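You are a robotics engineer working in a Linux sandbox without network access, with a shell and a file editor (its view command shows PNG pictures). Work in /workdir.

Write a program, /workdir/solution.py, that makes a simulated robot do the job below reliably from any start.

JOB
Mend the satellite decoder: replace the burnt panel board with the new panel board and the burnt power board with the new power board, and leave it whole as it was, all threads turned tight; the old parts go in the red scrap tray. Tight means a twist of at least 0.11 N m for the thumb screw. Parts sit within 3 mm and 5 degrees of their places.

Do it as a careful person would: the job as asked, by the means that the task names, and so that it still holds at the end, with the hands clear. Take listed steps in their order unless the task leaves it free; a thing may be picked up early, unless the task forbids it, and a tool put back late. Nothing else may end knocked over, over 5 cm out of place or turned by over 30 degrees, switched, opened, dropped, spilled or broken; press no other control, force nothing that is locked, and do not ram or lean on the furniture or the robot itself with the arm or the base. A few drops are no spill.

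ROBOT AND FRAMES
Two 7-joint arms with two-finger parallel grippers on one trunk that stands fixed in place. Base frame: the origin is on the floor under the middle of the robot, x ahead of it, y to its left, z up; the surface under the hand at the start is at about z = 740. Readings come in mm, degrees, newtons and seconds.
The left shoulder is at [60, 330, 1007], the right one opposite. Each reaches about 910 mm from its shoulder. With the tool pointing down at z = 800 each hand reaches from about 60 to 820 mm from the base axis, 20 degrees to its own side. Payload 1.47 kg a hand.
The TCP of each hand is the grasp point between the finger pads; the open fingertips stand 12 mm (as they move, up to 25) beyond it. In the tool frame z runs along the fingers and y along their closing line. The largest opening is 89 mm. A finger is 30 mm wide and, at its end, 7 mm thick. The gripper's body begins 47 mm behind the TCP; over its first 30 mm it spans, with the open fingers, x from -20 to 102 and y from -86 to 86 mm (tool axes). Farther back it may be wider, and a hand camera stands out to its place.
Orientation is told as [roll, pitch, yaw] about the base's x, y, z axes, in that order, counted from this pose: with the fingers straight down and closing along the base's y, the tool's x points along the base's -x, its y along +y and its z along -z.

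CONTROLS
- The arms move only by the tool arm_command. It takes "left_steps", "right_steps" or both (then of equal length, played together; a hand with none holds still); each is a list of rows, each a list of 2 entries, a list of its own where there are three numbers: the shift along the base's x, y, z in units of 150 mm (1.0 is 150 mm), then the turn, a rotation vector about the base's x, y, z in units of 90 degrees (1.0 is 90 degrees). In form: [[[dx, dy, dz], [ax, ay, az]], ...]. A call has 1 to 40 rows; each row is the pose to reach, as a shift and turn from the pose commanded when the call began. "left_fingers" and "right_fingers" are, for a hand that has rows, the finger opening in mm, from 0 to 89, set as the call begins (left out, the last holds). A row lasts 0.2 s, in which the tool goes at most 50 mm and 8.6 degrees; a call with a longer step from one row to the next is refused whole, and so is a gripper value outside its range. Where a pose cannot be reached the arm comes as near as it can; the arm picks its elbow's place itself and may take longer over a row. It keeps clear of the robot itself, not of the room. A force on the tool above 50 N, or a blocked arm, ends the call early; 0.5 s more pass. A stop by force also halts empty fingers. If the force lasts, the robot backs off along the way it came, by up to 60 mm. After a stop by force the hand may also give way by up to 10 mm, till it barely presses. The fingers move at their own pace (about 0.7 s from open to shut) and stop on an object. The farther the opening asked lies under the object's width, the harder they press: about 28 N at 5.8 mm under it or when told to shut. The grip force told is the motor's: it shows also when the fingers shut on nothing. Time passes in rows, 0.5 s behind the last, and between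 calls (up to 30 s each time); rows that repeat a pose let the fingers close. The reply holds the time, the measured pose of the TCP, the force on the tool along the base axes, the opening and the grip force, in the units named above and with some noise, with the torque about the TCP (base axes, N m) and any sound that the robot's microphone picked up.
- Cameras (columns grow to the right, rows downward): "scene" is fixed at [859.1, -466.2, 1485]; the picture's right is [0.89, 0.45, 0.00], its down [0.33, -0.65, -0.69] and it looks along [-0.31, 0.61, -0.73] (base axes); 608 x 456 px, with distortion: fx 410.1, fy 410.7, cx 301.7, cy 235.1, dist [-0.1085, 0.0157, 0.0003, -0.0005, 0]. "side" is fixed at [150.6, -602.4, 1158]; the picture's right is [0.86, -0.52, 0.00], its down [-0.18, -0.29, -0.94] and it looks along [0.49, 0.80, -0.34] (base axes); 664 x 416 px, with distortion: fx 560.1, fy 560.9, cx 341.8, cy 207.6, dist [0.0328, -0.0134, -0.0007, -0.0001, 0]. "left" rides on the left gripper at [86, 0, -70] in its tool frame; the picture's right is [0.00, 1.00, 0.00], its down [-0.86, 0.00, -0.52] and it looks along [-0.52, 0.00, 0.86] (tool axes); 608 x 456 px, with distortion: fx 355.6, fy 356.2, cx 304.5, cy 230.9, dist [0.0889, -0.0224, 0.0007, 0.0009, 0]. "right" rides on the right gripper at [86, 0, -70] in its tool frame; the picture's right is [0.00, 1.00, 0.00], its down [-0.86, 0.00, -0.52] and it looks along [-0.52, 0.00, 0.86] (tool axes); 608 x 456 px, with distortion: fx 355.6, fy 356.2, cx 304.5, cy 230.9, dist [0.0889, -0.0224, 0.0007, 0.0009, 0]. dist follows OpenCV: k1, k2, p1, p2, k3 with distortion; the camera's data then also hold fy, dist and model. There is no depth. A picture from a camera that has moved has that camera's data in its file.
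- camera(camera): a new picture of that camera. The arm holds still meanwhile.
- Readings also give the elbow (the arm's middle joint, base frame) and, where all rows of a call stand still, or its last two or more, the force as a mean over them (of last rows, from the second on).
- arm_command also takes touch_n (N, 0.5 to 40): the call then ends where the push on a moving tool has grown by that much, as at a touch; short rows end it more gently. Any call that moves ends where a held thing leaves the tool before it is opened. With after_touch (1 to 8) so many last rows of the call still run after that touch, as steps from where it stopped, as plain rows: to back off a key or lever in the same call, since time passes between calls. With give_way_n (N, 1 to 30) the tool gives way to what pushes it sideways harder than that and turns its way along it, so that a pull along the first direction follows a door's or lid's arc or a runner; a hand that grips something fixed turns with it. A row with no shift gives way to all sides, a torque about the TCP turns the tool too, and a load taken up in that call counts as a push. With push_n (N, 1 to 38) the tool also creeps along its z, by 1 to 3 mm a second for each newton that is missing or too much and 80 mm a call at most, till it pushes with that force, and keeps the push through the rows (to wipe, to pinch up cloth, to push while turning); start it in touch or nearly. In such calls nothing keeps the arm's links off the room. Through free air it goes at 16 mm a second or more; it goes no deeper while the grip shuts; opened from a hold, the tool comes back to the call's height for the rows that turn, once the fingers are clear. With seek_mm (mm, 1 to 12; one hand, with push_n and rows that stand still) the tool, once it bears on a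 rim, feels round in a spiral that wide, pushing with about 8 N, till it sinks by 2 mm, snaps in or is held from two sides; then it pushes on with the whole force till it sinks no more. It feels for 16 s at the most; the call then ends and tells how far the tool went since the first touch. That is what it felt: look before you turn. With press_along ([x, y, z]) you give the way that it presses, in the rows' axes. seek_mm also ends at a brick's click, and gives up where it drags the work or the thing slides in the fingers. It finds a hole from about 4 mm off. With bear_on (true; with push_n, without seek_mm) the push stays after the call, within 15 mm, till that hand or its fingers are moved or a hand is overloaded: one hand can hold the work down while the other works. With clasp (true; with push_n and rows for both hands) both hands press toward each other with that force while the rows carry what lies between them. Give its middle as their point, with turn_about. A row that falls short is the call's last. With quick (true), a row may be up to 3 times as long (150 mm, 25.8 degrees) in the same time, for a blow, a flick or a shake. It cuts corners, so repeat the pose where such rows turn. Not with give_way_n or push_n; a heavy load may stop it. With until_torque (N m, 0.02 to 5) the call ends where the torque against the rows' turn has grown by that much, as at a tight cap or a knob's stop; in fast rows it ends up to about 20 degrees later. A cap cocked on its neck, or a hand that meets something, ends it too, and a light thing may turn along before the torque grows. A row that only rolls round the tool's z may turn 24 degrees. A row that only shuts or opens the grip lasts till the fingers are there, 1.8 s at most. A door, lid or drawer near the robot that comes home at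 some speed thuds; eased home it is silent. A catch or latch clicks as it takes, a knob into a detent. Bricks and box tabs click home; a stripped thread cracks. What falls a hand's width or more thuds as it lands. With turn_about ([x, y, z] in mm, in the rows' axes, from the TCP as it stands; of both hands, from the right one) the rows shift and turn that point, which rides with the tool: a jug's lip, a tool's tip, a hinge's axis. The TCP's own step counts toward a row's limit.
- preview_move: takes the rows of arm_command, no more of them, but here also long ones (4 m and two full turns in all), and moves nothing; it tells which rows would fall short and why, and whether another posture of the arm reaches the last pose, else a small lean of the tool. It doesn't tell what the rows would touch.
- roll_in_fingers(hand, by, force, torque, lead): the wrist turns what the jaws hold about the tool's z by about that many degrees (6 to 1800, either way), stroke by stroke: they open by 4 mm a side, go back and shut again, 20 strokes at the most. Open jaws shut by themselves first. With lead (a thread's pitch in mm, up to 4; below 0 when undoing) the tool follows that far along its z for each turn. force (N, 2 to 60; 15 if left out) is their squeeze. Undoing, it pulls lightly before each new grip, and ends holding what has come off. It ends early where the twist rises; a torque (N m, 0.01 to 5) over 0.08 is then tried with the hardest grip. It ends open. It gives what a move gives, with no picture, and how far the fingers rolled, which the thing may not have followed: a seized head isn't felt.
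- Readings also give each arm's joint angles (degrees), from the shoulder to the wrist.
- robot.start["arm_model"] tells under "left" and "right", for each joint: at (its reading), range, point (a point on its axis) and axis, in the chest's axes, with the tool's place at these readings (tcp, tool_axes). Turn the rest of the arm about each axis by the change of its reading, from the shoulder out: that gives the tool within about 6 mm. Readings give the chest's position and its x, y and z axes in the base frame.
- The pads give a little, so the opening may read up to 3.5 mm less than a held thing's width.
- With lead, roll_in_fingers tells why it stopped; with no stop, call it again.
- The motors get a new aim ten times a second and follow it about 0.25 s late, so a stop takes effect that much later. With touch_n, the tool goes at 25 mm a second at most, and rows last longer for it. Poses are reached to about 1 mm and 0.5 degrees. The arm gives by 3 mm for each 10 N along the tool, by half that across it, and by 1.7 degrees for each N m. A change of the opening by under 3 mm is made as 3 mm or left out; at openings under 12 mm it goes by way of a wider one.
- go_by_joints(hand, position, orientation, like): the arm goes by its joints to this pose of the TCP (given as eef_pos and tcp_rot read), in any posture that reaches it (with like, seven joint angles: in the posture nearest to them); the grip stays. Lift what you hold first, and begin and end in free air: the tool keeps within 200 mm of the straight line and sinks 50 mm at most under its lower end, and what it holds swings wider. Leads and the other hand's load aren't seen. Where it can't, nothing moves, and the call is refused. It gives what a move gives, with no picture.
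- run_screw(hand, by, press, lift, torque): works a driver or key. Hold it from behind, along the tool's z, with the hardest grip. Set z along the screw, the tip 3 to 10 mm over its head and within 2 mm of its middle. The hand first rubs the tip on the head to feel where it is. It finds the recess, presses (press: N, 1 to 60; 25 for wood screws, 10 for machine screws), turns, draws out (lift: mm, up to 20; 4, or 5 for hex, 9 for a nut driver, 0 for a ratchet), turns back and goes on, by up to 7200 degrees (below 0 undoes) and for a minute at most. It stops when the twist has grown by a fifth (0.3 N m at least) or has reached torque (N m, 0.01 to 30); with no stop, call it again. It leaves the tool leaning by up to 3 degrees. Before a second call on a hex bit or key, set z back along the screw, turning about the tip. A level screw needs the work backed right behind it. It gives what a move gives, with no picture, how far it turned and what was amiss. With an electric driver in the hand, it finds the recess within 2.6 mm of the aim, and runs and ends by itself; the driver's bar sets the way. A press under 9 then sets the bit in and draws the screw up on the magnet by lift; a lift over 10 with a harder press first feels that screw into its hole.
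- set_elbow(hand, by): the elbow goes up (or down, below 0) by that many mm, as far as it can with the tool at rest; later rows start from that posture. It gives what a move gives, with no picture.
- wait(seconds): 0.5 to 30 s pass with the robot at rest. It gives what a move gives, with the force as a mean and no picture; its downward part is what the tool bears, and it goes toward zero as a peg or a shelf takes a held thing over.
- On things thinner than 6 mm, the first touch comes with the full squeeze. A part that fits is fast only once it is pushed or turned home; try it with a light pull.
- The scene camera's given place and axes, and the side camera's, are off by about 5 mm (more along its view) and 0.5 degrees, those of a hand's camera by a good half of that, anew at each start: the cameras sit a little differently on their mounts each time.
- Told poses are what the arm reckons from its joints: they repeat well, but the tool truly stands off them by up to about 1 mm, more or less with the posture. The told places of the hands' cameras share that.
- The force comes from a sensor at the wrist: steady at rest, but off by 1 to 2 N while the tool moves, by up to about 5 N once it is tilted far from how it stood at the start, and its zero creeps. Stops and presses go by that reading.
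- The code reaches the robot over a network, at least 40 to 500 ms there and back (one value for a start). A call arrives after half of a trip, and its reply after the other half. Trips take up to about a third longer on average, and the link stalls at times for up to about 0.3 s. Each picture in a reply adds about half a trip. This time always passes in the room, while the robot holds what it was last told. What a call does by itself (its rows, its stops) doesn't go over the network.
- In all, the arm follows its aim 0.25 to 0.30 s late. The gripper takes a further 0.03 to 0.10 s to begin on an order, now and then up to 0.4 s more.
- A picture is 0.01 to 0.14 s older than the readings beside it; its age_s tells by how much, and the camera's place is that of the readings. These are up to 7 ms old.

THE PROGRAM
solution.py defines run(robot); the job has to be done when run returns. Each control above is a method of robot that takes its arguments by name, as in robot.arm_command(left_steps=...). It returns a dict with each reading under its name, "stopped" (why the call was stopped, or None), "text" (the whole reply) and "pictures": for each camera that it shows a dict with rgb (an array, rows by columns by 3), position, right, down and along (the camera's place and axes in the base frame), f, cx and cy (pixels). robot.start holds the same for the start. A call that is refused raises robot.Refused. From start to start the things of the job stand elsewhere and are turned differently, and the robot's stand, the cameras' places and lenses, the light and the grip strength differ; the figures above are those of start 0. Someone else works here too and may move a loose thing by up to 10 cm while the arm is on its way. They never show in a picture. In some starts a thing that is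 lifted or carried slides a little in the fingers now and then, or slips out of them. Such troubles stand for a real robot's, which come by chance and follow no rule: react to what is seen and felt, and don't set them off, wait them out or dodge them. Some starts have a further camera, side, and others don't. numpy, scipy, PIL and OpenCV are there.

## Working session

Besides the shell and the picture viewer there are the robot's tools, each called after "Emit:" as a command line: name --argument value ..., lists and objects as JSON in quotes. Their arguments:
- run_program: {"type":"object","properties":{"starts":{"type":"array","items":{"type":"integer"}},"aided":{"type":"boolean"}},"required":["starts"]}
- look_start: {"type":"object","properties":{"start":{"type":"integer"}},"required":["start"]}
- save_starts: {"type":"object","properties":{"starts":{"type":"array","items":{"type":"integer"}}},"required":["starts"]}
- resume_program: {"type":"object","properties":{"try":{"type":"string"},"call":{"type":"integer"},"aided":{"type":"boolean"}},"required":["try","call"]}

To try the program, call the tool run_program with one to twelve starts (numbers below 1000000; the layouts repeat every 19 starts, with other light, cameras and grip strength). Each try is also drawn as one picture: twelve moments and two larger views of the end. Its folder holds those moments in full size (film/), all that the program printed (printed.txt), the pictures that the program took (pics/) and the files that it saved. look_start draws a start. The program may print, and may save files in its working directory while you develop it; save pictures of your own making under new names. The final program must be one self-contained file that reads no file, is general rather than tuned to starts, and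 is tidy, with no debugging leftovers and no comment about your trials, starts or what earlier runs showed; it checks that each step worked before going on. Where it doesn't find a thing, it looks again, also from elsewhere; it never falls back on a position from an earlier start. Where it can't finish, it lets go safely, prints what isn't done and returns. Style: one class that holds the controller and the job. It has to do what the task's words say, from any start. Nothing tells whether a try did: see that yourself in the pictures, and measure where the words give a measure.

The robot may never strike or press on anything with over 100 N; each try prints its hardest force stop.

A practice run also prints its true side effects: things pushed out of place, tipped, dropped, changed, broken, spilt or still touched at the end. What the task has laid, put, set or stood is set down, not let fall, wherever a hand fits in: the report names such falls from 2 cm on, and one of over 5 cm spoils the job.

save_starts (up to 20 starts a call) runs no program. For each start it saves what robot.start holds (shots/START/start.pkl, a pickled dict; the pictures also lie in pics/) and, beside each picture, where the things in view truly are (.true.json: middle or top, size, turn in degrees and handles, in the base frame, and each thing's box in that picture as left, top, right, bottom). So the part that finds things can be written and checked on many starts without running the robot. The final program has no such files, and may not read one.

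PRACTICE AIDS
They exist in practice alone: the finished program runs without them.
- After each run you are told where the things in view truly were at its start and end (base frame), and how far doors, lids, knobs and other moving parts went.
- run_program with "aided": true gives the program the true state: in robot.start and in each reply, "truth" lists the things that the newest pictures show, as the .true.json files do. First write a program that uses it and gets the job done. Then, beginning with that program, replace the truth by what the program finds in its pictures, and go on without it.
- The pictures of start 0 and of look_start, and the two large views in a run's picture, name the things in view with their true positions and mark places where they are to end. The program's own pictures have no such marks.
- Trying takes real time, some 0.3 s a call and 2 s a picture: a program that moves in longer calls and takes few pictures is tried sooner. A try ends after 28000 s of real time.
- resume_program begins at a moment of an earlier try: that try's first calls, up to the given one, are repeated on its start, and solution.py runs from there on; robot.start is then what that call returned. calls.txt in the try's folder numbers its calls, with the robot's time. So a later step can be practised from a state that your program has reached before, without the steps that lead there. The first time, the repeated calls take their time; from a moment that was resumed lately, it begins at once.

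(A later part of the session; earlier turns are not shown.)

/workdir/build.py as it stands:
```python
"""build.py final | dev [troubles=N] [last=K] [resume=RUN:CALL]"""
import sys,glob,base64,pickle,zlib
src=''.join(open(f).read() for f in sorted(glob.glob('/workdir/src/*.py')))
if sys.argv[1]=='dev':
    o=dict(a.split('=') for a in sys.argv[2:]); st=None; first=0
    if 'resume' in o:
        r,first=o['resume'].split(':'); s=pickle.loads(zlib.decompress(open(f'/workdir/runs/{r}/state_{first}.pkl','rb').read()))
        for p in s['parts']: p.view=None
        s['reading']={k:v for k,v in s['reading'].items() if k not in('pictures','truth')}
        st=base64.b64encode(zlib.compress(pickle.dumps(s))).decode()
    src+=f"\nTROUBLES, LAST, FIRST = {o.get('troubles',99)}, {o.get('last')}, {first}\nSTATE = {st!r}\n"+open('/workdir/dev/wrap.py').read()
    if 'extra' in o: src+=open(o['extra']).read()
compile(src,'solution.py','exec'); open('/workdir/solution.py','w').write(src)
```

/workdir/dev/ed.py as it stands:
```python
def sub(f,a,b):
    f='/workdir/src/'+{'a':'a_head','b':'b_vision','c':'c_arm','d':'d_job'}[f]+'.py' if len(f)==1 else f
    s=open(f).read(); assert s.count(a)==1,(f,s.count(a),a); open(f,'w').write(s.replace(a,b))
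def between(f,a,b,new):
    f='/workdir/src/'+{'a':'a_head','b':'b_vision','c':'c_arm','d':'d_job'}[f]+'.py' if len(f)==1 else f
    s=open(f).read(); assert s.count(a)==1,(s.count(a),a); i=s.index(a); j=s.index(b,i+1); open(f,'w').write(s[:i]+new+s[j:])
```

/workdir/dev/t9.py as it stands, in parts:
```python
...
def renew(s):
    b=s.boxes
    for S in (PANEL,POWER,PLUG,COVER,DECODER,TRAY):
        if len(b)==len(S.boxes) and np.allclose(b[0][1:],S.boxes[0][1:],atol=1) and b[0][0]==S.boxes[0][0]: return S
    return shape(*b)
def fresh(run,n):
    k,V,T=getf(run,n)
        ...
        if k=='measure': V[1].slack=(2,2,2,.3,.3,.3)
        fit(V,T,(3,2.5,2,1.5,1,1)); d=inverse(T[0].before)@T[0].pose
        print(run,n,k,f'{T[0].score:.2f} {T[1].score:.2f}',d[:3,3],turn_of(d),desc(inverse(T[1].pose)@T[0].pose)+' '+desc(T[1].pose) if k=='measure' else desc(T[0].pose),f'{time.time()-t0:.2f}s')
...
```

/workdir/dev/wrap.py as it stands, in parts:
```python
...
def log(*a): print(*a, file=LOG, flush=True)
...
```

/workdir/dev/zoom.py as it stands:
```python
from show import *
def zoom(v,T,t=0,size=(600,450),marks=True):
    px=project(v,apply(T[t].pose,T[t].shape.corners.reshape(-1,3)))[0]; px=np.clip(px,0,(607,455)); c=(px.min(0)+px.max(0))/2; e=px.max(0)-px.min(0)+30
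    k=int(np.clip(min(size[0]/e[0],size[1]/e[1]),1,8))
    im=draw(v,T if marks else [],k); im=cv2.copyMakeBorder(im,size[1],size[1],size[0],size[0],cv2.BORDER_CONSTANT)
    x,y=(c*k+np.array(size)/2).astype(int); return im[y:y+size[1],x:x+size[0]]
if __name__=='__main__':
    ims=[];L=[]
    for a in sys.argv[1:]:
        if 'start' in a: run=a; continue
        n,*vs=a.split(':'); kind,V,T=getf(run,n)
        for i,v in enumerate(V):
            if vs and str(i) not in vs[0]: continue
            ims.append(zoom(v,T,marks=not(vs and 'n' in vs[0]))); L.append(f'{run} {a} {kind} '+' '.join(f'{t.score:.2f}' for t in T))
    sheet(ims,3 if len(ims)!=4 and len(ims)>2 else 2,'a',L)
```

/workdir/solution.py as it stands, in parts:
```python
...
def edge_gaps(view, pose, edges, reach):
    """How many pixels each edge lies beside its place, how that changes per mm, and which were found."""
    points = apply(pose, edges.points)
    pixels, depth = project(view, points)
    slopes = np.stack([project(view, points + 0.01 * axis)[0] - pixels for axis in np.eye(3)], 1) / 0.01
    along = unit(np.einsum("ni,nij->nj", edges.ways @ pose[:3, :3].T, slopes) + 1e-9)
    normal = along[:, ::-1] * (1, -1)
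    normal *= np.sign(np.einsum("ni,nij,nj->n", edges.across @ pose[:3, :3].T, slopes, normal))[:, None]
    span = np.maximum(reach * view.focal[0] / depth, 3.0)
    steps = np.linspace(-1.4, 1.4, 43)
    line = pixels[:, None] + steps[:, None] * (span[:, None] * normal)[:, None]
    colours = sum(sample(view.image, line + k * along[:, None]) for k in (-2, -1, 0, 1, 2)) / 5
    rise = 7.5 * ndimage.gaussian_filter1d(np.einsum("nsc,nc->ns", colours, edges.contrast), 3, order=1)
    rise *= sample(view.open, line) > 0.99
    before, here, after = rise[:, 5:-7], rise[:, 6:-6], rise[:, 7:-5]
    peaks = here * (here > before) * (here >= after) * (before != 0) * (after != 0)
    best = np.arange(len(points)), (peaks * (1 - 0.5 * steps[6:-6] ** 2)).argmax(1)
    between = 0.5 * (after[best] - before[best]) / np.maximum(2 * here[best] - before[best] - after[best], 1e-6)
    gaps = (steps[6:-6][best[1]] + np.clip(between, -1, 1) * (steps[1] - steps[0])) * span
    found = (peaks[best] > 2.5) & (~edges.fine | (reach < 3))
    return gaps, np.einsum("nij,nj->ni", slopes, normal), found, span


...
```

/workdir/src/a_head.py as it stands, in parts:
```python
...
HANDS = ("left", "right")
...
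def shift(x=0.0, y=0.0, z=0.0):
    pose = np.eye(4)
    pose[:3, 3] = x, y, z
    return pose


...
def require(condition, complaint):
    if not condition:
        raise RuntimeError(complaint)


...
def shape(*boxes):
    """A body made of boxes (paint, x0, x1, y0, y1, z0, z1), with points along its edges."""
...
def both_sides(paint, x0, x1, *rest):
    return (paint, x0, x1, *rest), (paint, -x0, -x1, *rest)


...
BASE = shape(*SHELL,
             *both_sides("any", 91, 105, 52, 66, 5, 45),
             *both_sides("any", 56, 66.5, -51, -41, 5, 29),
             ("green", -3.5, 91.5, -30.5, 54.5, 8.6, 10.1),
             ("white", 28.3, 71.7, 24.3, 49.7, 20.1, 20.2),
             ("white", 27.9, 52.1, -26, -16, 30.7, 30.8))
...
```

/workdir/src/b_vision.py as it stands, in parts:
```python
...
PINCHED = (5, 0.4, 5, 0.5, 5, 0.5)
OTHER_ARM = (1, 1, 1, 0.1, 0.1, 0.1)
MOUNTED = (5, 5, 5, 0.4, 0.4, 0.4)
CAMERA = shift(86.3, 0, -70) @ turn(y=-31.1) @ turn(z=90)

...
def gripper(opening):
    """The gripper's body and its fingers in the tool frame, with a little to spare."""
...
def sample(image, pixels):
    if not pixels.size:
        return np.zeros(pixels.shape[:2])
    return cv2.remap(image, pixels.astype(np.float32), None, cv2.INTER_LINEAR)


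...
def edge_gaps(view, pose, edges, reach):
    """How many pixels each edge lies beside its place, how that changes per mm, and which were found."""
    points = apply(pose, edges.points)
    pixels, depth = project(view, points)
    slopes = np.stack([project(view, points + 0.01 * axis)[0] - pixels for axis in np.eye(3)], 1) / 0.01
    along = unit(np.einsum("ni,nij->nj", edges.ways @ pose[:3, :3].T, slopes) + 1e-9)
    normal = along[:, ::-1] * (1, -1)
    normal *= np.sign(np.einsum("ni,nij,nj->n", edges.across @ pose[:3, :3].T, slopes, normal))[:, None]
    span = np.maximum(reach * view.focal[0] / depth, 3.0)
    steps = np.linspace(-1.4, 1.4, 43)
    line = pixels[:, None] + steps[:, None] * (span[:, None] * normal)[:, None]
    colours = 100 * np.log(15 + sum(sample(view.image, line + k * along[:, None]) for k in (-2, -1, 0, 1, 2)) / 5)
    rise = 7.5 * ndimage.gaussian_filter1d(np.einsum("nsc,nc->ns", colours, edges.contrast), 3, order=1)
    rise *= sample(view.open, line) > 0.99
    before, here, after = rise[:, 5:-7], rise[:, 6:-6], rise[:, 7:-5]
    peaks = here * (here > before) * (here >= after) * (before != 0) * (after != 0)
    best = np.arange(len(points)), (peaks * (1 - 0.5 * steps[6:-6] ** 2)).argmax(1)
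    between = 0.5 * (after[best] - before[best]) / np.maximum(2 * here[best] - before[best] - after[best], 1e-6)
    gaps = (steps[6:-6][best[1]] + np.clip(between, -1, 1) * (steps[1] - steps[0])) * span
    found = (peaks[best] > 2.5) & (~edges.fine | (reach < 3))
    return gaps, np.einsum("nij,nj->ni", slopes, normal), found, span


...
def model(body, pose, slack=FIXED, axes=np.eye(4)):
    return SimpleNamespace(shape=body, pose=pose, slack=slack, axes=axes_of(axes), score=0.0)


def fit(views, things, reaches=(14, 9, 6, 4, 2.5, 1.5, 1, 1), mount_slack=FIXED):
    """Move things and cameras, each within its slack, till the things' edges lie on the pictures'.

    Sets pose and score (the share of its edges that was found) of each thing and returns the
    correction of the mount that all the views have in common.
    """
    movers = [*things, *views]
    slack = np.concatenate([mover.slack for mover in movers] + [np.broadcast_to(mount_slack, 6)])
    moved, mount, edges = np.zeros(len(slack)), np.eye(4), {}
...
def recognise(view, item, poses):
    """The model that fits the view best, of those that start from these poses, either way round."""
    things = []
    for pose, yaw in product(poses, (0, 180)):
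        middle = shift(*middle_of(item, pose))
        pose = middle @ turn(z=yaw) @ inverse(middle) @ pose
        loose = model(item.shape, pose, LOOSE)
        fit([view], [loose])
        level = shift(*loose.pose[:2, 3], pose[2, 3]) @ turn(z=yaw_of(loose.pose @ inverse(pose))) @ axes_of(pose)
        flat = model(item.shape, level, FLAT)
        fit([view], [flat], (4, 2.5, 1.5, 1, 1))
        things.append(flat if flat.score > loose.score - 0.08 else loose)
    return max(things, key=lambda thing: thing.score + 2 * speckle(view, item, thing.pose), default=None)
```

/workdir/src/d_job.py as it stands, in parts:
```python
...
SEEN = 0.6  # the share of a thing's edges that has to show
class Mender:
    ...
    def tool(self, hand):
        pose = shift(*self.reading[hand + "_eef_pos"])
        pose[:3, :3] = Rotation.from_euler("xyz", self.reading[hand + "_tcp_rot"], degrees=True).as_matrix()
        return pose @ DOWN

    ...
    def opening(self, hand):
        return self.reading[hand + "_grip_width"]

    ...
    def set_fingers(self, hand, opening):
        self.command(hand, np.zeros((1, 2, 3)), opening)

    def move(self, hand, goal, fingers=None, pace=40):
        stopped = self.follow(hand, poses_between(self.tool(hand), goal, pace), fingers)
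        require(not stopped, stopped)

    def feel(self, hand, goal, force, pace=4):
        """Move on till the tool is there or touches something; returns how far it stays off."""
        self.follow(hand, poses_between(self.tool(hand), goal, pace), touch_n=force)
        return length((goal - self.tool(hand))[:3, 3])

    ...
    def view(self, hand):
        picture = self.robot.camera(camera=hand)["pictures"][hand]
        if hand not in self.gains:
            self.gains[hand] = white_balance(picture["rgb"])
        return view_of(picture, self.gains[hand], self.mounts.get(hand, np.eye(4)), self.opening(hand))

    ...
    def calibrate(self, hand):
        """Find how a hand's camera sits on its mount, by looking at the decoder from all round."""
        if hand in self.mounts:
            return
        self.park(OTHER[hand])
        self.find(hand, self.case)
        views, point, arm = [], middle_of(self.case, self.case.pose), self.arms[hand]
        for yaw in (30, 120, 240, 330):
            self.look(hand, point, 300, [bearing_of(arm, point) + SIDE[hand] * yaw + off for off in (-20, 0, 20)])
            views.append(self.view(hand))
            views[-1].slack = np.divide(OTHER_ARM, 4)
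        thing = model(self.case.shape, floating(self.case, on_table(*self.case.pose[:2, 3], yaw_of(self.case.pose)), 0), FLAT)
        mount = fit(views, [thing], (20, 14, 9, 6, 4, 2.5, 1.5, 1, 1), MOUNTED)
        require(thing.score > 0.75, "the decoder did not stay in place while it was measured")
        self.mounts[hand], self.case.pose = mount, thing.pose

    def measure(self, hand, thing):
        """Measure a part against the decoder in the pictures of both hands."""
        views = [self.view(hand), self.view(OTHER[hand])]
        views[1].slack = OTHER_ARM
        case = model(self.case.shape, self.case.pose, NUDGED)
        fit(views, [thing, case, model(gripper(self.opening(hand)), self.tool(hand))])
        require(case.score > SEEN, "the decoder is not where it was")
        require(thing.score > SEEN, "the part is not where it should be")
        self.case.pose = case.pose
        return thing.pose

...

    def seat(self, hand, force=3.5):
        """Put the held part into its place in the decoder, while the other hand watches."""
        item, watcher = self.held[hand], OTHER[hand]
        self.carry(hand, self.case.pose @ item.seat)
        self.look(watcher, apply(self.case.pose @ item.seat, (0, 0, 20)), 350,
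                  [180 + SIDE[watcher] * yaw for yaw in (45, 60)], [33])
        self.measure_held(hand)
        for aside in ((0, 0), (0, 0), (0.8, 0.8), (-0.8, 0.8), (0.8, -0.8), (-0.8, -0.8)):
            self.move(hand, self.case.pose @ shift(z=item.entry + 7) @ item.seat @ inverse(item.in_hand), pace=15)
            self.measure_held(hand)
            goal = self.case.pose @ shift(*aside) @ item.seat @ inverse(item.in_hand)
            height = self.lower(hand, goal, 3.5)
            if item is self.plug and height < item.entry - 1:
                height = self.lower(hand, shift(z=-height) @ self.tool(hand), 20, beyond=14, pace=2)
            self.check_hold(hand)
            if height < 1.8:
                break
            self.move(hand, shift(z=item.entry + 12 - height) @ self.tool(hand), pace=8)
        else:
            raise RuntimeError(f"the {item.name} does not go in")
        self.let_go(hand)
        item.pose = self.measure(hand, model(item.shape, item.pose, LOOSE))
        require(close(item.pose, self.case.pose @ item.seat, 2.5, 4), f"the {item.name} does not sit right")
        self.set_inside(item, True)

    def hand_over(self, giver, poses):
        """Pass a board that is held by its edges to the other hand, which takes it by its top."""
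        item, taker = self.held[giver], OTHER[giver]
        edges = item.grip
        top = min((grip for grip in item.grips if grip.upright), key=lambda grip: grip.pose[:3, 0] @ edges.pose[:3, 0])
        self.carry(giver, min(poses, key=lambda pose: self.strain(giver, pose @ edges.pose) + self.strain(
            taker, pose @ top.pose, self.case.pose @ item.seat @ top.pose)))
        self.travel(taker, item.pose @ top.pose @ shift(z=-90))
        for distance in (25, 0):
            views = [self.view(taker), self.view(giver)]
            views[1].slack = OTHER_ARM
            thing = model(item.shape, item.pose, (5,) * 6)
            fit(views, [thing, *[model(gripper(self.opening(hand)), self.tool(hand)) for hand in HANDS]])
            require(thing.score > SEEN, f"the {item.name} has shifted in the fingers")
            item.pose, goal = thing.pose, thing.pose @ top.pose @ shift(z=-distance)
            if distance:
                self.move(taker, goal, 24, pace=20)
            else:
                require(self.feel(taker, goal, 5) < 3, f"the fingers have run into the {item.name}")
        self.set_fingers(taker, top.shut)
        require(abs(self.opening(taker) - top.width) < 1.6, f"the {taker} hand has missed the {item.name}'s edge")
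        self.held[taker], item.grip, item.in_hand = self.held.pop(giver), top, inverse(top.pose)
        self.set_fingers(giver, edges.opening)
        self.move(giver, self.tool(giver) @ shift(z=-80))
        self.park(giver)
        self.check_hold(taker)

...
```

View /workdir/v/a.png

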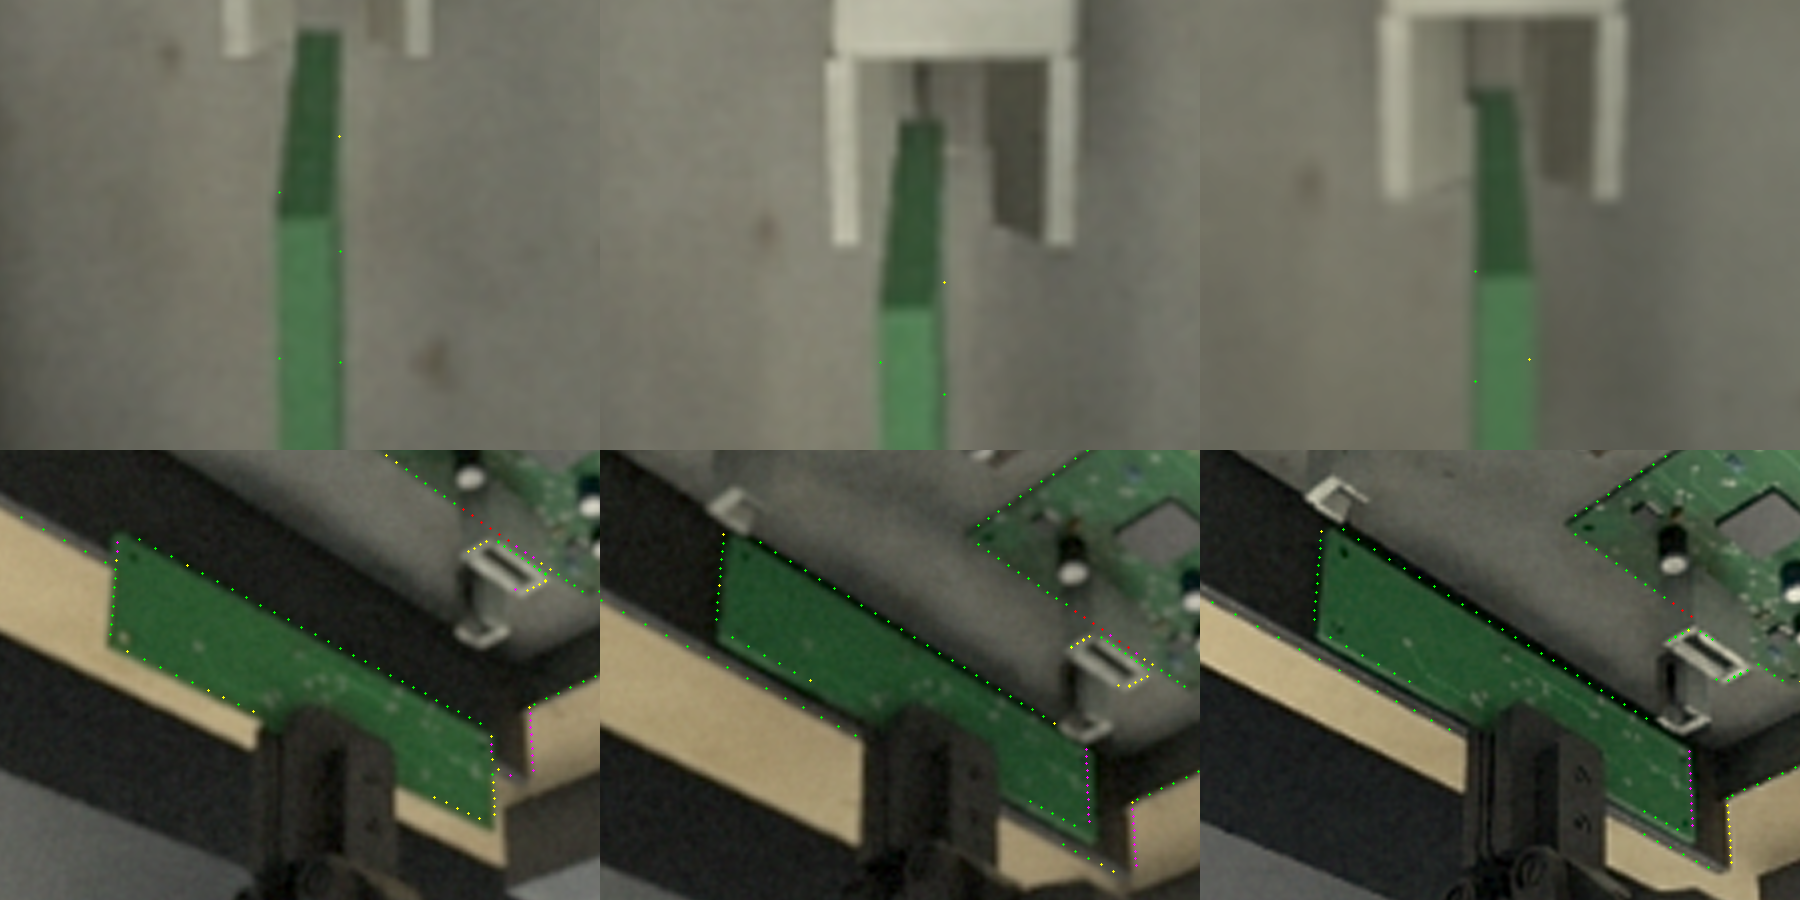

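```bash
cd /workdir/dev && python - <<'E'
from ed import *
sub('b','''    colours = 100 * np.log(15 + sum(sample(view.image, line + k * along[:, None]) for k in (-2, -1, 0, 1, 2)) / 5)
''','''    colours = sum(sample(view.image, line + k * along[:, None]) for k in (-2, -1, 0, 1, 2)) / 5
    if reach > 2:
        colours = 100 * np.log(colours + 15)  # so that edges in shadow count as much as lit ones
''')
sub('a','*both_sides("any", 56, 66.5, -51, -41, 5, 29)','*both_sides("grey", 56, 66.5, -51, -41, 5, 29)')
sub('/workdir/dev/t9.py','    return shape(*b)\n','''    if len(b)>=len(BASE.boxes) and b[0]==BASE.boxes[0]: return shape(*BASE.boxes,*b[13:])
    return shape(*b)
''')
E
python t9.py; sed 's/(3,2.5,2,1.5,1,1)/(9,6,4,2.5,1.5,1,1)/' t9.py > t9b.py; python t9b.py | head -13; cat t7.py
```

```text
017_start0 152 hand_over 1.00 0.00 [-0.51 -0.56  0.81] [-0.15  0.11  0.29] [418.15 170.26 812.6 ] yaw -59.72 tilt [44.85  0.07] 0.03s
017_start0 155 hand_over 0.94 0.00 [ 0.83 -0.02  0.18] [-0.07 -0.23 -0.22] [419.52 167.89 813.24] yaw -59.62 tilt [44.5  -0.31] 0.02s
017_start0 166 measure 1.00 0.94 [-0.89  0.17  0.62] [ 0.15  0.18 -0.12] [ -1.54 -46.05  76.49] yaw -0.17 tilt [0.4  0.27] [419.77 -23.1  740.3 ] yaw -89.54 tilt [-0.05 -0.09] 0.11s
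017_start0 169 measure 0.95 0.94 [-0.04  0.09  0.01] [-0.06 -0.35  0.21] [ -0.1  -46.87  49.53] yaw 0.09 tilt [ 0.14 -0.49] [419.82 -23.15 740.2 ] yaw -89.53 tilt [-0.09 -0.28] 0.11s
017_start0 179 measure 0.97 0.96 [-1.01 -1.2   2.04] [ 0.99 -0.75 -0.18] [ -1.11 -46.77  25.79] yaw 0.10 tilt [ 1.2  -0.83] [419.79 -22.91 740.36] yaw -89.61 tilt [-0.07 -0.22] 0.11s
017_start3 150 hand_over 0.97 0.00 [ 0.66  0.18 -0.62] [ 0.25 -0.61 -0.13] [421.27 169.47 812.48] yaw -60.43 tilt [45.35 -0.51] 0.02s
017_start3 153 hand_over 0.93 0.00 [1.45 0.25 0.39] [ 1.97 -0.43  0.2 ] [422.66 167.22 813.22] yaw -60.15 tilt [46.69 -0.89] 0.02s
017_start3 164 measure 0.99 0.97 [-3.42 -0.29  1.11] [-0.19 -0.23 -0.1 ] [ -4.02 -46.21  77.07] yaw -0.04 tilt [ 0.09 -0.39] [395.02 -19.69 740.24] yaw -90.16 tilt [ 0.02 -0.04] 0.11s
017_start3 167 measure 1.00 0.95 [-0.13  0.    1.6 ] [-0.01 -0.23 -0.07] [ -0.19 -46.06  51.91] yaw 0.02 tilt [ 0.17 -0.31] [395.24 -19.46 740.18] yaw -90.15 tilt [-0.03 -0.08] 0.10s
017_start5 153 hand_over 0.98 0.00 [ 0.24 -0.36  0.55] [-0.31 -0.08 -0.35] [419.72 169.1  812.72] yaw -30.31 tilt [44.69  0.27] 0.02s
017_start5 156 hand_over 0.96 0.00 [ 1.86 -0.1  -0.1 ] [0.76 0.22 0.23] [421.33 168.31 812.63] yaw -30.11 tilt [45.14  0.26] 0.02s
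017_start18 152 hand_over 0.98 0.00 [-1.    0.39 -0.89] [ 0.13 -0.14  0.  ] [419.45 170.99 813.46] yaw -60.00 tilt [44.93 -0.1 ] 0.02s
017_start18 155 hand_over 0.98 0.00 [1.31 0.44 0.15] [ 0.34 -0.01  0.23] [419.83 170.71 813.62] yaw -60.03 tilt [45.42 -0.17] 0.02s
0 1 0.99 med -0.17 mad 0.141 [ 1.54 -0.7   0.59] [-0.43  0.16  0.08]
3 1 1.00 med -0.18 mad 0.139 [-0.9  -2.59 -1.65] [-0.57  0.03  0.03]
5 1 1.00 med -0.11 mad 0.154 [ 3.2  -2.62 -3.57] [-0.47  0.02 -0.04]
18 1 1.00 med -0.16 mad 0.156 [-0.98  2.11 -1.87] [-0.28  0.01  0.04]
017_start0 152 hand_over 1.00 0.00 [-0.51 -0.56  0.81] [-0.15  0.1   0.29] [418.15 170.25 812.6 ] yaw -59.72 tilt [44.85  0.07] 0.03s
017_start0 155 hand_over 1.00 0.00 [-3.17 -0.27 -0.5 ] [ 0.27  0.05 -0.63] [417.74 171.48 812.56] yaw -59.71 tilt [44.84  0.15] 0.03s
017_start0 166 measure 1.00 0.94 [-0.89  0.16  0.62] [ 0.15  0.17 -0.12] [ -1.54 -46.05  76.49] yaw -0.17 tilt [0.4  0.26] [419.77 -23.1  740.3 ] yaw -89.54 tilt [-0.05 -0.09] 0.16s
017_start0 169 measure 0.95 0.94 [-0.04  0.09  0.01] [-0.06 -0.35  0.21] [ -0.11 -46.87  49.53] yaw 0.09 tilt [ 0.14 -0.48] [419.82 -23.14 740.19] yaw -89.53 tilt [-0.09 -0.27] 0.16s
017_start0 179 measure 0.97 0.96 [-1.01 -1.2   2.04] [ 0.99 -0.77 -0.18] [ -1.11 -46.77  25.78] yaw 0.10 tilt [ 1.2  -0.84] [419.79 -22.91 740.36] yaw -89.61 tilt [-0.07 -0.22] 0.18s
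017_start3 150 hand_over 0.98 0.00 [ 0.81  0.18 -0.59] [ 0.25 -0.51 -0.13] [421.33 169.33 812.49] yaw -60.36 tilt [45.35 -0.44] 0.03s
017_start3 153 hand_over 0.98 0.00 [-3.38 -0.74 -0.51] [ 0.04  0.12 -0.62] [420.19 171.35 811.84] yaw -60.34 tilt [44.76  0.02] 0.03s
017_start3 164 measure 0.99 0.97 [-3.42 -0.29  1.11] [-0.19 -0.23 -0.1 ] [ -4.02 -46.21  77.07] yaw -0.04 tilt [ 0.09 -0.39] [395.02 -19.69 740.24] yaw -90.16 tilt [ 0.02 -0.04] 0.16s
017_start3 167 measure 1.00 0.95 [-0.13 -0.    1.6 ] [-0.01 -0.23 -0.07] [ -0.19 -46.06  51.9 ] yaw 0.02 tilt [ 0.17 -0.31] [395.24 -19.46 740.18] yaw -90.15 tilt [-0.03 -0.09] 0.16s
017_start5 153 hand_over 0.98 0.00 [ 0.36 -0.48  0.58] [ 0.17 -0.07 -0.34] [419.77 168.95 812.65] yaw -30.29 tilt [45.17  0.28] 0.03s
017_start5 156 hand_over 0.96 0.00 [ 1.87 -0.1  -0.08] [0.76 0.18 0.23] [421.33 168.29 812.65] yaw -30.14 tilt [45.14  0.25] 0.03s
017_start18 152 hand_over 0.98 0.00 [-1.01  0.39 -0.89] [ 0.12 -0.14 -0.  ] [419.44 170.99 813.46] yaw -60.00 tilt [44.92 -0.1 ] 0.03s
017_start18 155 hand_over 0.98 0.00 [1.31 0.44 0.15] [ 0.34 -0.01  0.23] [419.83 170.71 813.62] yaw -60.03 tilt [45.42 -0.17] 0.03s
from t2 import *
print(np.abs(MOUNT-CAMERA).max())
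none=np.zeros(CELLS.shape[:2],bool); ims=[]
for s in range(19):
    V,T=data(s); S=[V[k] for k in ('s0','s1','s2','s3')]; out=f'{s:2d}'; t0=time.time()
    for n,k,item in (('dec','dec',covered('d',DECODER)),('pa','np',panel_board('p','green')),('pw','nw',power_board('w','yellow')),('tr','s2',part('t',TRAY))):
        c=candidates(S,item,none); d=c[0][:2,3]-T[n].pose[:2,3]; out+=f' | {len(c)} {length(d):3.0f} {(yaw_of(c[0])-yaw_of(T[n].pose)+90)%180-90:3.0f}'
        if k in V:
            c=candidates([V[k]],item,none); b=recognise(V[k],item,c[:4],[]); d=b.pose@inverse(T[n].pose)
            m=shift(*middle_of(item,b.pose))
            out+=f' > {length((b.pose-T[n].pose)[:3,3]):3.0f} {length(turn_of(d)):3.0f} {b.score:.2f} {speckle(V[k],item,b.pose):.2f} {speckle(V[k],item,m@turn(z=180)@inverse(m)@b.pose):.2f}'
        else: out+=' '*25
    print(out,f'{time.time()-t0:.1f}s')
    ims.append(((plan(S,'table',0)+1)*127).astype(np.uint8))
sheet(ims,4,'a')
```

```bash
cd /workdir/dev && sed -i "s/covered('d'/vented('d'/; s/c\[:4\],\[\])/c[:4])/" t7.py && python t7.py
```

```text
6.123233995736766e-17
 0 | 3   2   2                          | 9   0  -2 >   5   1 1.00 0.25 0.04 | 2   2   8 >   0   1 0.75 0.35 0.12 | 3   2   0 >   5 180 0.89 0.00 0.00 3.7s
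 1 | 3   3   0 >   3   0 1.00 0.20 0.03 | 9   2   2 >   2   0 1.00 0.25 0.04 | 2   2  -3 >   3   0 0.88 0.31 0.16 | 3   2   0 >   2 180 0.79 0.00 0.00 5.0s
 2 | 3   4   0 >   4   0 0.96 0.22 0.03 | 9   6  -2 >   5   1 1.00 0.23 0.03 | 2   8   1 >   6   1 0.90 0.26 0.15 | 3   4   0 >   5 180 0.74 0.00 0.00 4.8s
 3 | 3   1   2 >   3   1 1.00 0.21 0.03 | 9   4  -3 >   3   1 1.00 0.27 0.05 | 2   3   2 >   3   0 0.86 0.43 0.13 | 3   2   0 >   3 180 0.75 0.00 0.00 4.7s
 4 | 3   4  -3 >   5   0 0.99 0.23 0.03 | 9   1  -2 >   6   1 1.00 0.26 0.04 | 2   4  -6 >   5   0 0.91 0.32 0.15 | 3   3   0 >   3 180 0.79 0.00 0.00 4.9s
 5 | 3   4   3 >   2   0 0.98 0.23 0.03 | 9   5   3 >   4   0 1.00 0.20 0.03 | 2   8   5 >   3   0 0.80 0.36 0.11 | 3   4   0 >   5 180 0.78 0.00 0.00 5.1s
 6 | 3   5  -1 >   6   0 0.99 0.22 0.03 | 9   3   3 >   3   0 1.00 0.24 0.04 | 2   1  10 >   4   0 0.86 0.36 0.13 | 3   4   0 >   7 180 0.72 0.00 0.00 4.9s
 7 | 3   3   4 >   8   0 1.00 0.21 0.03 | 9  11  -2 >   8   0 1.00 0.26 0.05 | 2   8  -1 >   9   1 0.90 0.31 0.16 | 3   8   0 >   6 180 0.78 0.00 0.00 4.9s
 8 | 3   8  -2                          | 9   4   4 >   5   1 1.00 0.28 0.04 | 2   4   7 >   3   1 0.83 0.40 0.12 | 3   1   0 >   6 180 0.76 0.00 0.00 3.8s
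 9 | 3   5  -2 >   6   1 1.00 0.20 0.02 | 9   1  -5 >   1   1 1.00 0.23 0.04 | 2   6   4 >   1   0 0.85 0.29 0.15 | 3   2   0 >   5 179 0.79 0.00 0.00 5.1s
10 | 3   1   1 >   3   1 1.00 0.21 0.03 | 9   3   6 >   2   0 1.00 0.25 0.04 | 2   8   0 >   3   0 0.88 0.35 0.14 | 3   7   0 >   5 180 0.73 0.00 0.00 5.3s
11 | 3   3   3 >   7   0 1.00 0.22 0.03 | 9   5   3 >   7   0 1.00 0.28 0.05 | 2   6  -6 >   8   0 0.95 0.40 0.13 | 3  10   0 >   6 180 0.83 0.00 0.00 6.6s
12 | 3   3   3                          | 9   2   4 >   2   1 1.00 0.26 0.03 | 2   4   7 >   0   1 0.85 0.37 0.16 | 3   8   0 >   3 180 0.80 0.00 0.00 4.8s
13 | 3   4   3 >   5   1 1.00 0.23 0.04 | 9   3   1 >   5   1 1.00 0.26 0.05 | 2   6   1 >   6   1 0.87 0.32 0.13 | 3   1   0 >   7 180 0.78 0.00 0.00 6.2s
14 | 3   3   4 >   6   0 1.00 0.21 0.02 | 9   2  -4 >   3   1 1.00 0.26 0.04 | 2   6   1 >   1   1 0.86 0.37 0.12 | 3   8   0 >   6 180 0.78 0.00 0.00 6.3s
15 | 3   6   1 >   4   1 1.00 0.21 0.02 | 9   3  -4 >   4   0 1.00 0.25 0.05 | 2   5  -5 >   4   0 0.89 0.40 0.14 | 3   2   0 >   4 180 0.78 0.00 0.00 6.7s
16 | 3   4   3 >   5   0 0.99 0.22 0.02 | 9   3   1 >   7   1 1.00 0.29 0.06 | 2   6   1 >   7   0 0.92 0.39 0.12 | 3   4   0 >   6 180 0.78 0.00 0.00 6.6s
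17 | 3   4  -1 >   2   0 1.00 0.21 0.03 | 9   2   1 >   3   1 1.00 0.27 0.03 | 2  11   2 >   3   0 0.91 0.34 0.15 | 2   3   0 >   5 180 0.73 0.00 0.00 6.9s
18 | 3   3  -3 >   3   1 0.93 0.23 0.05 | 9   1  -2 >   2   0 1.00 0.26 0.04 | 2   3   5 >   1   0 0.88 0.44 0.13 | 3   3   0 >   2 179 0.68 0.00 0.00 6.8s
```

```bash
cd /workdir/dev && python - <<'E'
from ed import *
sub('b','OTHER_ARM = (1, 1, 1, 0.1, 0.1, 0.1)','SAME_ARM = (0.25, 0.25, 0.25, 0.025, 0.025, 0.025)\nOTHER_ARM = (2, 2, 2, 0.3, 0.3, 0.3)')
sub('b','CAMERA = shift','REACHES = (20, 14, 9, 6, 4, 2.5, 1.5, 1, 1)  # how far a fit looks for edges, stage by stage\nCAMERA = shift')
sub('b','reaches=(14, 9, 6, 4, 2.5, 1.5, 1, 1)','reaches=REACHES[1:]')
sub('b','fit([view], [flat], (4, 2.5, 1.5, 1, 1))','fit([view], [flat], REACHES[4:])')
sub('d','np.divide(OTHER_ARM, 4)','SAME_ARM')
sub('d','(20, 14, 9, 6, 4, 2.5, 1.5, 1, 1), MOUNTED','REACHES, MOUNTED')
sub('d','model(gripper(self.opening(hand)), self.tool(hand))])\n        require(case','model(gripper(self.opening(hand)), self.tool(hand))], REACHES[2:])\n        require(case')
between('d','        for distance in (25, 0):','        self.set_fingers(taker, top.shut)','''        views = [self.view(taker), self.view(giver)]
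        views[1].slack = OTHER_ARM
        thing = model(item.shape, item.pose, np.add(PINCHED, 1), self.tool(giver))
        fit(views, [thing, *[model(gripper(self.opening(hand)), self.tool(hand)) for hand in HANDS]], REACHES[2:])
        require(thing.score > SEEN, f"the {item.name} has shifted in the fingers")
        item.pose = thing.pose
        self.move(taker, item.pose @ top.pose @ shift(z=-20), 24, pace=20)
        require(self.feel(taker, item.pose @ top.pose, 5) < 3, f"the fingers have run into the {item.name}")
''')
sub('d','if height < 1.8:','if height < 3:')
sub('d','def seat(self, hand, force=3.5):','def seat(self, hand):')
E
cd .. && python build.py dev troubles=0
```

```text
(no output)
```

Emit:
run_program --starts '[1,2,4,6]' --aided true

```text
start 1: the program ran to its end; ended at 551 s after 273 calls; force stops 0; side effects: none; picture: runs/018_start1/film.png
truly, at the start (base frame, mm): decoder base middle [468.0, 36.0, 763.0], turned -84.0 degrees; new power board middle [624.0, 410.0, 752.0], turned -3.0 degrees; new panel board middle [628.0, 250.0, 744.0], turned -86.0 degrees; vented cover middle [468.0, 36.0, 774.0], turned -84.0 degrees; thumb screw middle [514.0, 139.0, 789.0], turned -84.0 degrees; thumb screw middle [535.0, -56.0, 789.0], turned -84.0 degrees; red scrap tray top [650.0, -260.0, 744.0], turned -90.0 degrees
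truly, at the end (base frame, mm): decoder base middle [451.0, -22.0, 763.0], turned -90.0 degrees; new power board middle [468.0, 32.0, 766.0], turned -90.0 degrees; new panel board middle [400.0, -23.0, 765.0], turned -90.0 degrees; vented cover middle [453.0, -21.0, 773.0], turned -90.0 degrees; thumb screw middle [508.0, 76.0, 794.0], turned -52.0 degrees; thumb screw middle [509.0, -120.0, 794.0], turned -51.0 degrees; burnt panel board middle [600.0, -242.0, 748.0], turned -91.0 degrees; burnt power board middle [681.0, -281.0, 756.0], turned -90.0 degrees; red scrap tray top [650.0, -260.0, 744.0], turned -90.0 degrees; scrap tray middle [650.0, -260.0, 754.0], turned -90.0 degrees; decoder leaflet middle [861.0, 67.0, 873.0], turned -91.0 degrees
Trying to put the cover back: the cover does not sit right
stopped
clock 550.3 calls 273

start 2: the program ran to its end; ended at 406 s after 148 calls; force stops 0; side effects: none; picture: runs/018_start2/film.png
truly, at the start (base frame, mm): decoder base middle [513.0, 69.0, 763.0], turned -108.0 degrees; new power board middle [703.0, 297.0, 752.0], turned -31.0 degrees; new panel board middle [699.0, 138.0, 744.0], turned -148.0 degrees; vented cover middle [513.0, 68.0, 774.0], turned -108.0 degrees; thumb screw middle [598.0, 144.0, 789.0], turned -108.0 degrees; thumb screw middle [537.0, -42.0, 789.0], turned -108.0 degrees; red scrap tray top [650.0, -260.0, 744.0], turned -90.0 degrees
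truly, at the end (base frame, mm): decoder base middle [450.0, -20.0, 763.0], turned -90.0 degrees; new power board middle [703.0, 297.0, 752.0], turned -31.0 degrees; new panel board middle [667.0, 137.0, 744.0], turned -139.0 degrees; vented cover middle [348.0, -330.0, 764.0], turned -90.0 degrees; link plug middle [484.0, -240.0, 745.0], turned -90.0 degrees; thumb screw middle [405.0, -232.0, 779.0], turned -52.0 degrees; thumb screw middle [406.0, -428.0, 779.0], turned -37.0 degrees; burnt panel board middle [604.0, -280.0, 748.0], turned -91.0 degrees; burnt power board middle [466.0, 36.0, 766.0], turned -90.0 degrees; red scrap tray top [650.0, -260.0, 744.0], turned -90.0 degrees; decoder leaflet middle [874.0, 50.0, 873.0], turned -90.0 degrees; scrap tray middle [650.0, -260.0, 754.0], turned -90.0 degrees; control board middle [390.0, -645.0, 756.0], turned -90.0 degrees
Trying to fit the new panel board: the left hand has no proper hold of the new panel board
stopped
clock 405.6 calls 148

start 4: the program ran to its end; ended at 414 s after 151 calls; force stops 0; side effects: sat panel is still touched; picture: runs/018_start4/film.png
truly, at the start (base frame, mm): decoder base middle [546.0, 47.0, 763.0], turned -111.0 degrees; new power board middle [423.0, 366.0, 752.0], turned -24.0 degrees; new panel board middle [647.0, 348.0, 744.0], turned 20.0 degrees; vented cover middle [547.0, 46.0, 774.0], turned -111.0 degrees; thumb screw middle [635.0, 118.0, 789.0], turned -111.0 degrees; thumb screw middle [565.0, -65.0, 789.0], turned -111.0 degrees; red scrap tray top [700.0, -210.0, 744.0], turned -90.0 degrees; scrap tray middle [700.0, -210.0, 754.0], turned -90.0 degrees
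truly, at the end (base frame, mm): decoder base middle [451.0, -20.0, 763.0], turned -90.0 degrees; new power board middle [423.0, 366.0, 752.0], turned -24.0 degrees; new panel board middle [418.0, 167.0, 811.0], turned -30.0 degrees; vented cover middle [347.0, -330.0, 764.0], turned -90.0 degrees; link plug middle [480.0, -240.0, 745.0], turned -90.0 degrees; thumb screw middle [403.0, -232.0, 779.0], turned -52.0 degrees; thumb screw middle [405.0, -428.0, 779.0], turned -50.0 degrees; burnt panel board middle [652.0, -188.0, 748.0], turned -91.0 degrees; burnt power board middle [468.0, 36.0, 766.0], turned -90.0 degrees; red scrap tray top [700.0, -210.0, 744.0], turned -90.0 degrees; control board middle [440.0, -595.0, 756.0], turned -90.0 degrees
Trying to fit the new panel board: it found no way there; nothing moved
stopped
clock 413.5 calls 151

start 6: the program ran to its end; ended at 503 s after 257 calls; force stops 0; side effects: none; picture: runs/018_start6/film.png
truly, at the start (base frame, mm): decoder base middle [638.0, -5.0, 763.0], turned -77.0 degrees; new power board middle [419.0, 126.0, 752.0], turned 32.0 degrees; new panel board middle [613.0, 257.0, 744.0], turned 57.0 degrees; vented cover middle [638.0, -5.0, 774.0], turned -77.0 degrees; thumb screw middle [671.0, 104.0, 789.0], turned -77.0 degrees; thumb screw middle [716.0, -87.0, 789.0], turned -77.0 degrees; red scrap tray top [650.0, -260.0, 744.0], turned -90.0 degrees; scrap tray middle [650.0, -260.0, 754.0], turned -90.0 degrees
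truly, at the end (base frame, mm): decoder base middle [453.0, -77.0, 763.0], turned -90.0 degrees; new power board middle [470.0, -23.0, 766.0], turned -90.0 degrees; new panel board middle [402.0, -77.0, 765.0], turned -90.0 degrees; vented cover middle [454.0, -78.0, 773.0], turned -90.0 degrees; thumb screw middle [510.0, 21.0, 794.0], turned -52.0 degrees; thumb screw middle [511.0, -175.0, 794.0], turned -53.0 degrees; burnt panel board middle [604.0, -241.0, 748.0], turned -92.0 degrees; burnt power board middle [680.0, -282.0, 756.0], turned -90.0 degrees; red scrap tray top [650.0, -260.0, 744.0], turned -90.0 degrees; scrap tray middle [650.0, -260.0, 754.0], turned -90.0 degrees; decoder leaflet middle [867.0, 88.0, 873.0], turned -92.0 degrees
Trying to put the cover back: the cover does not sit right
stopped
clock 502.3 calls 257
```

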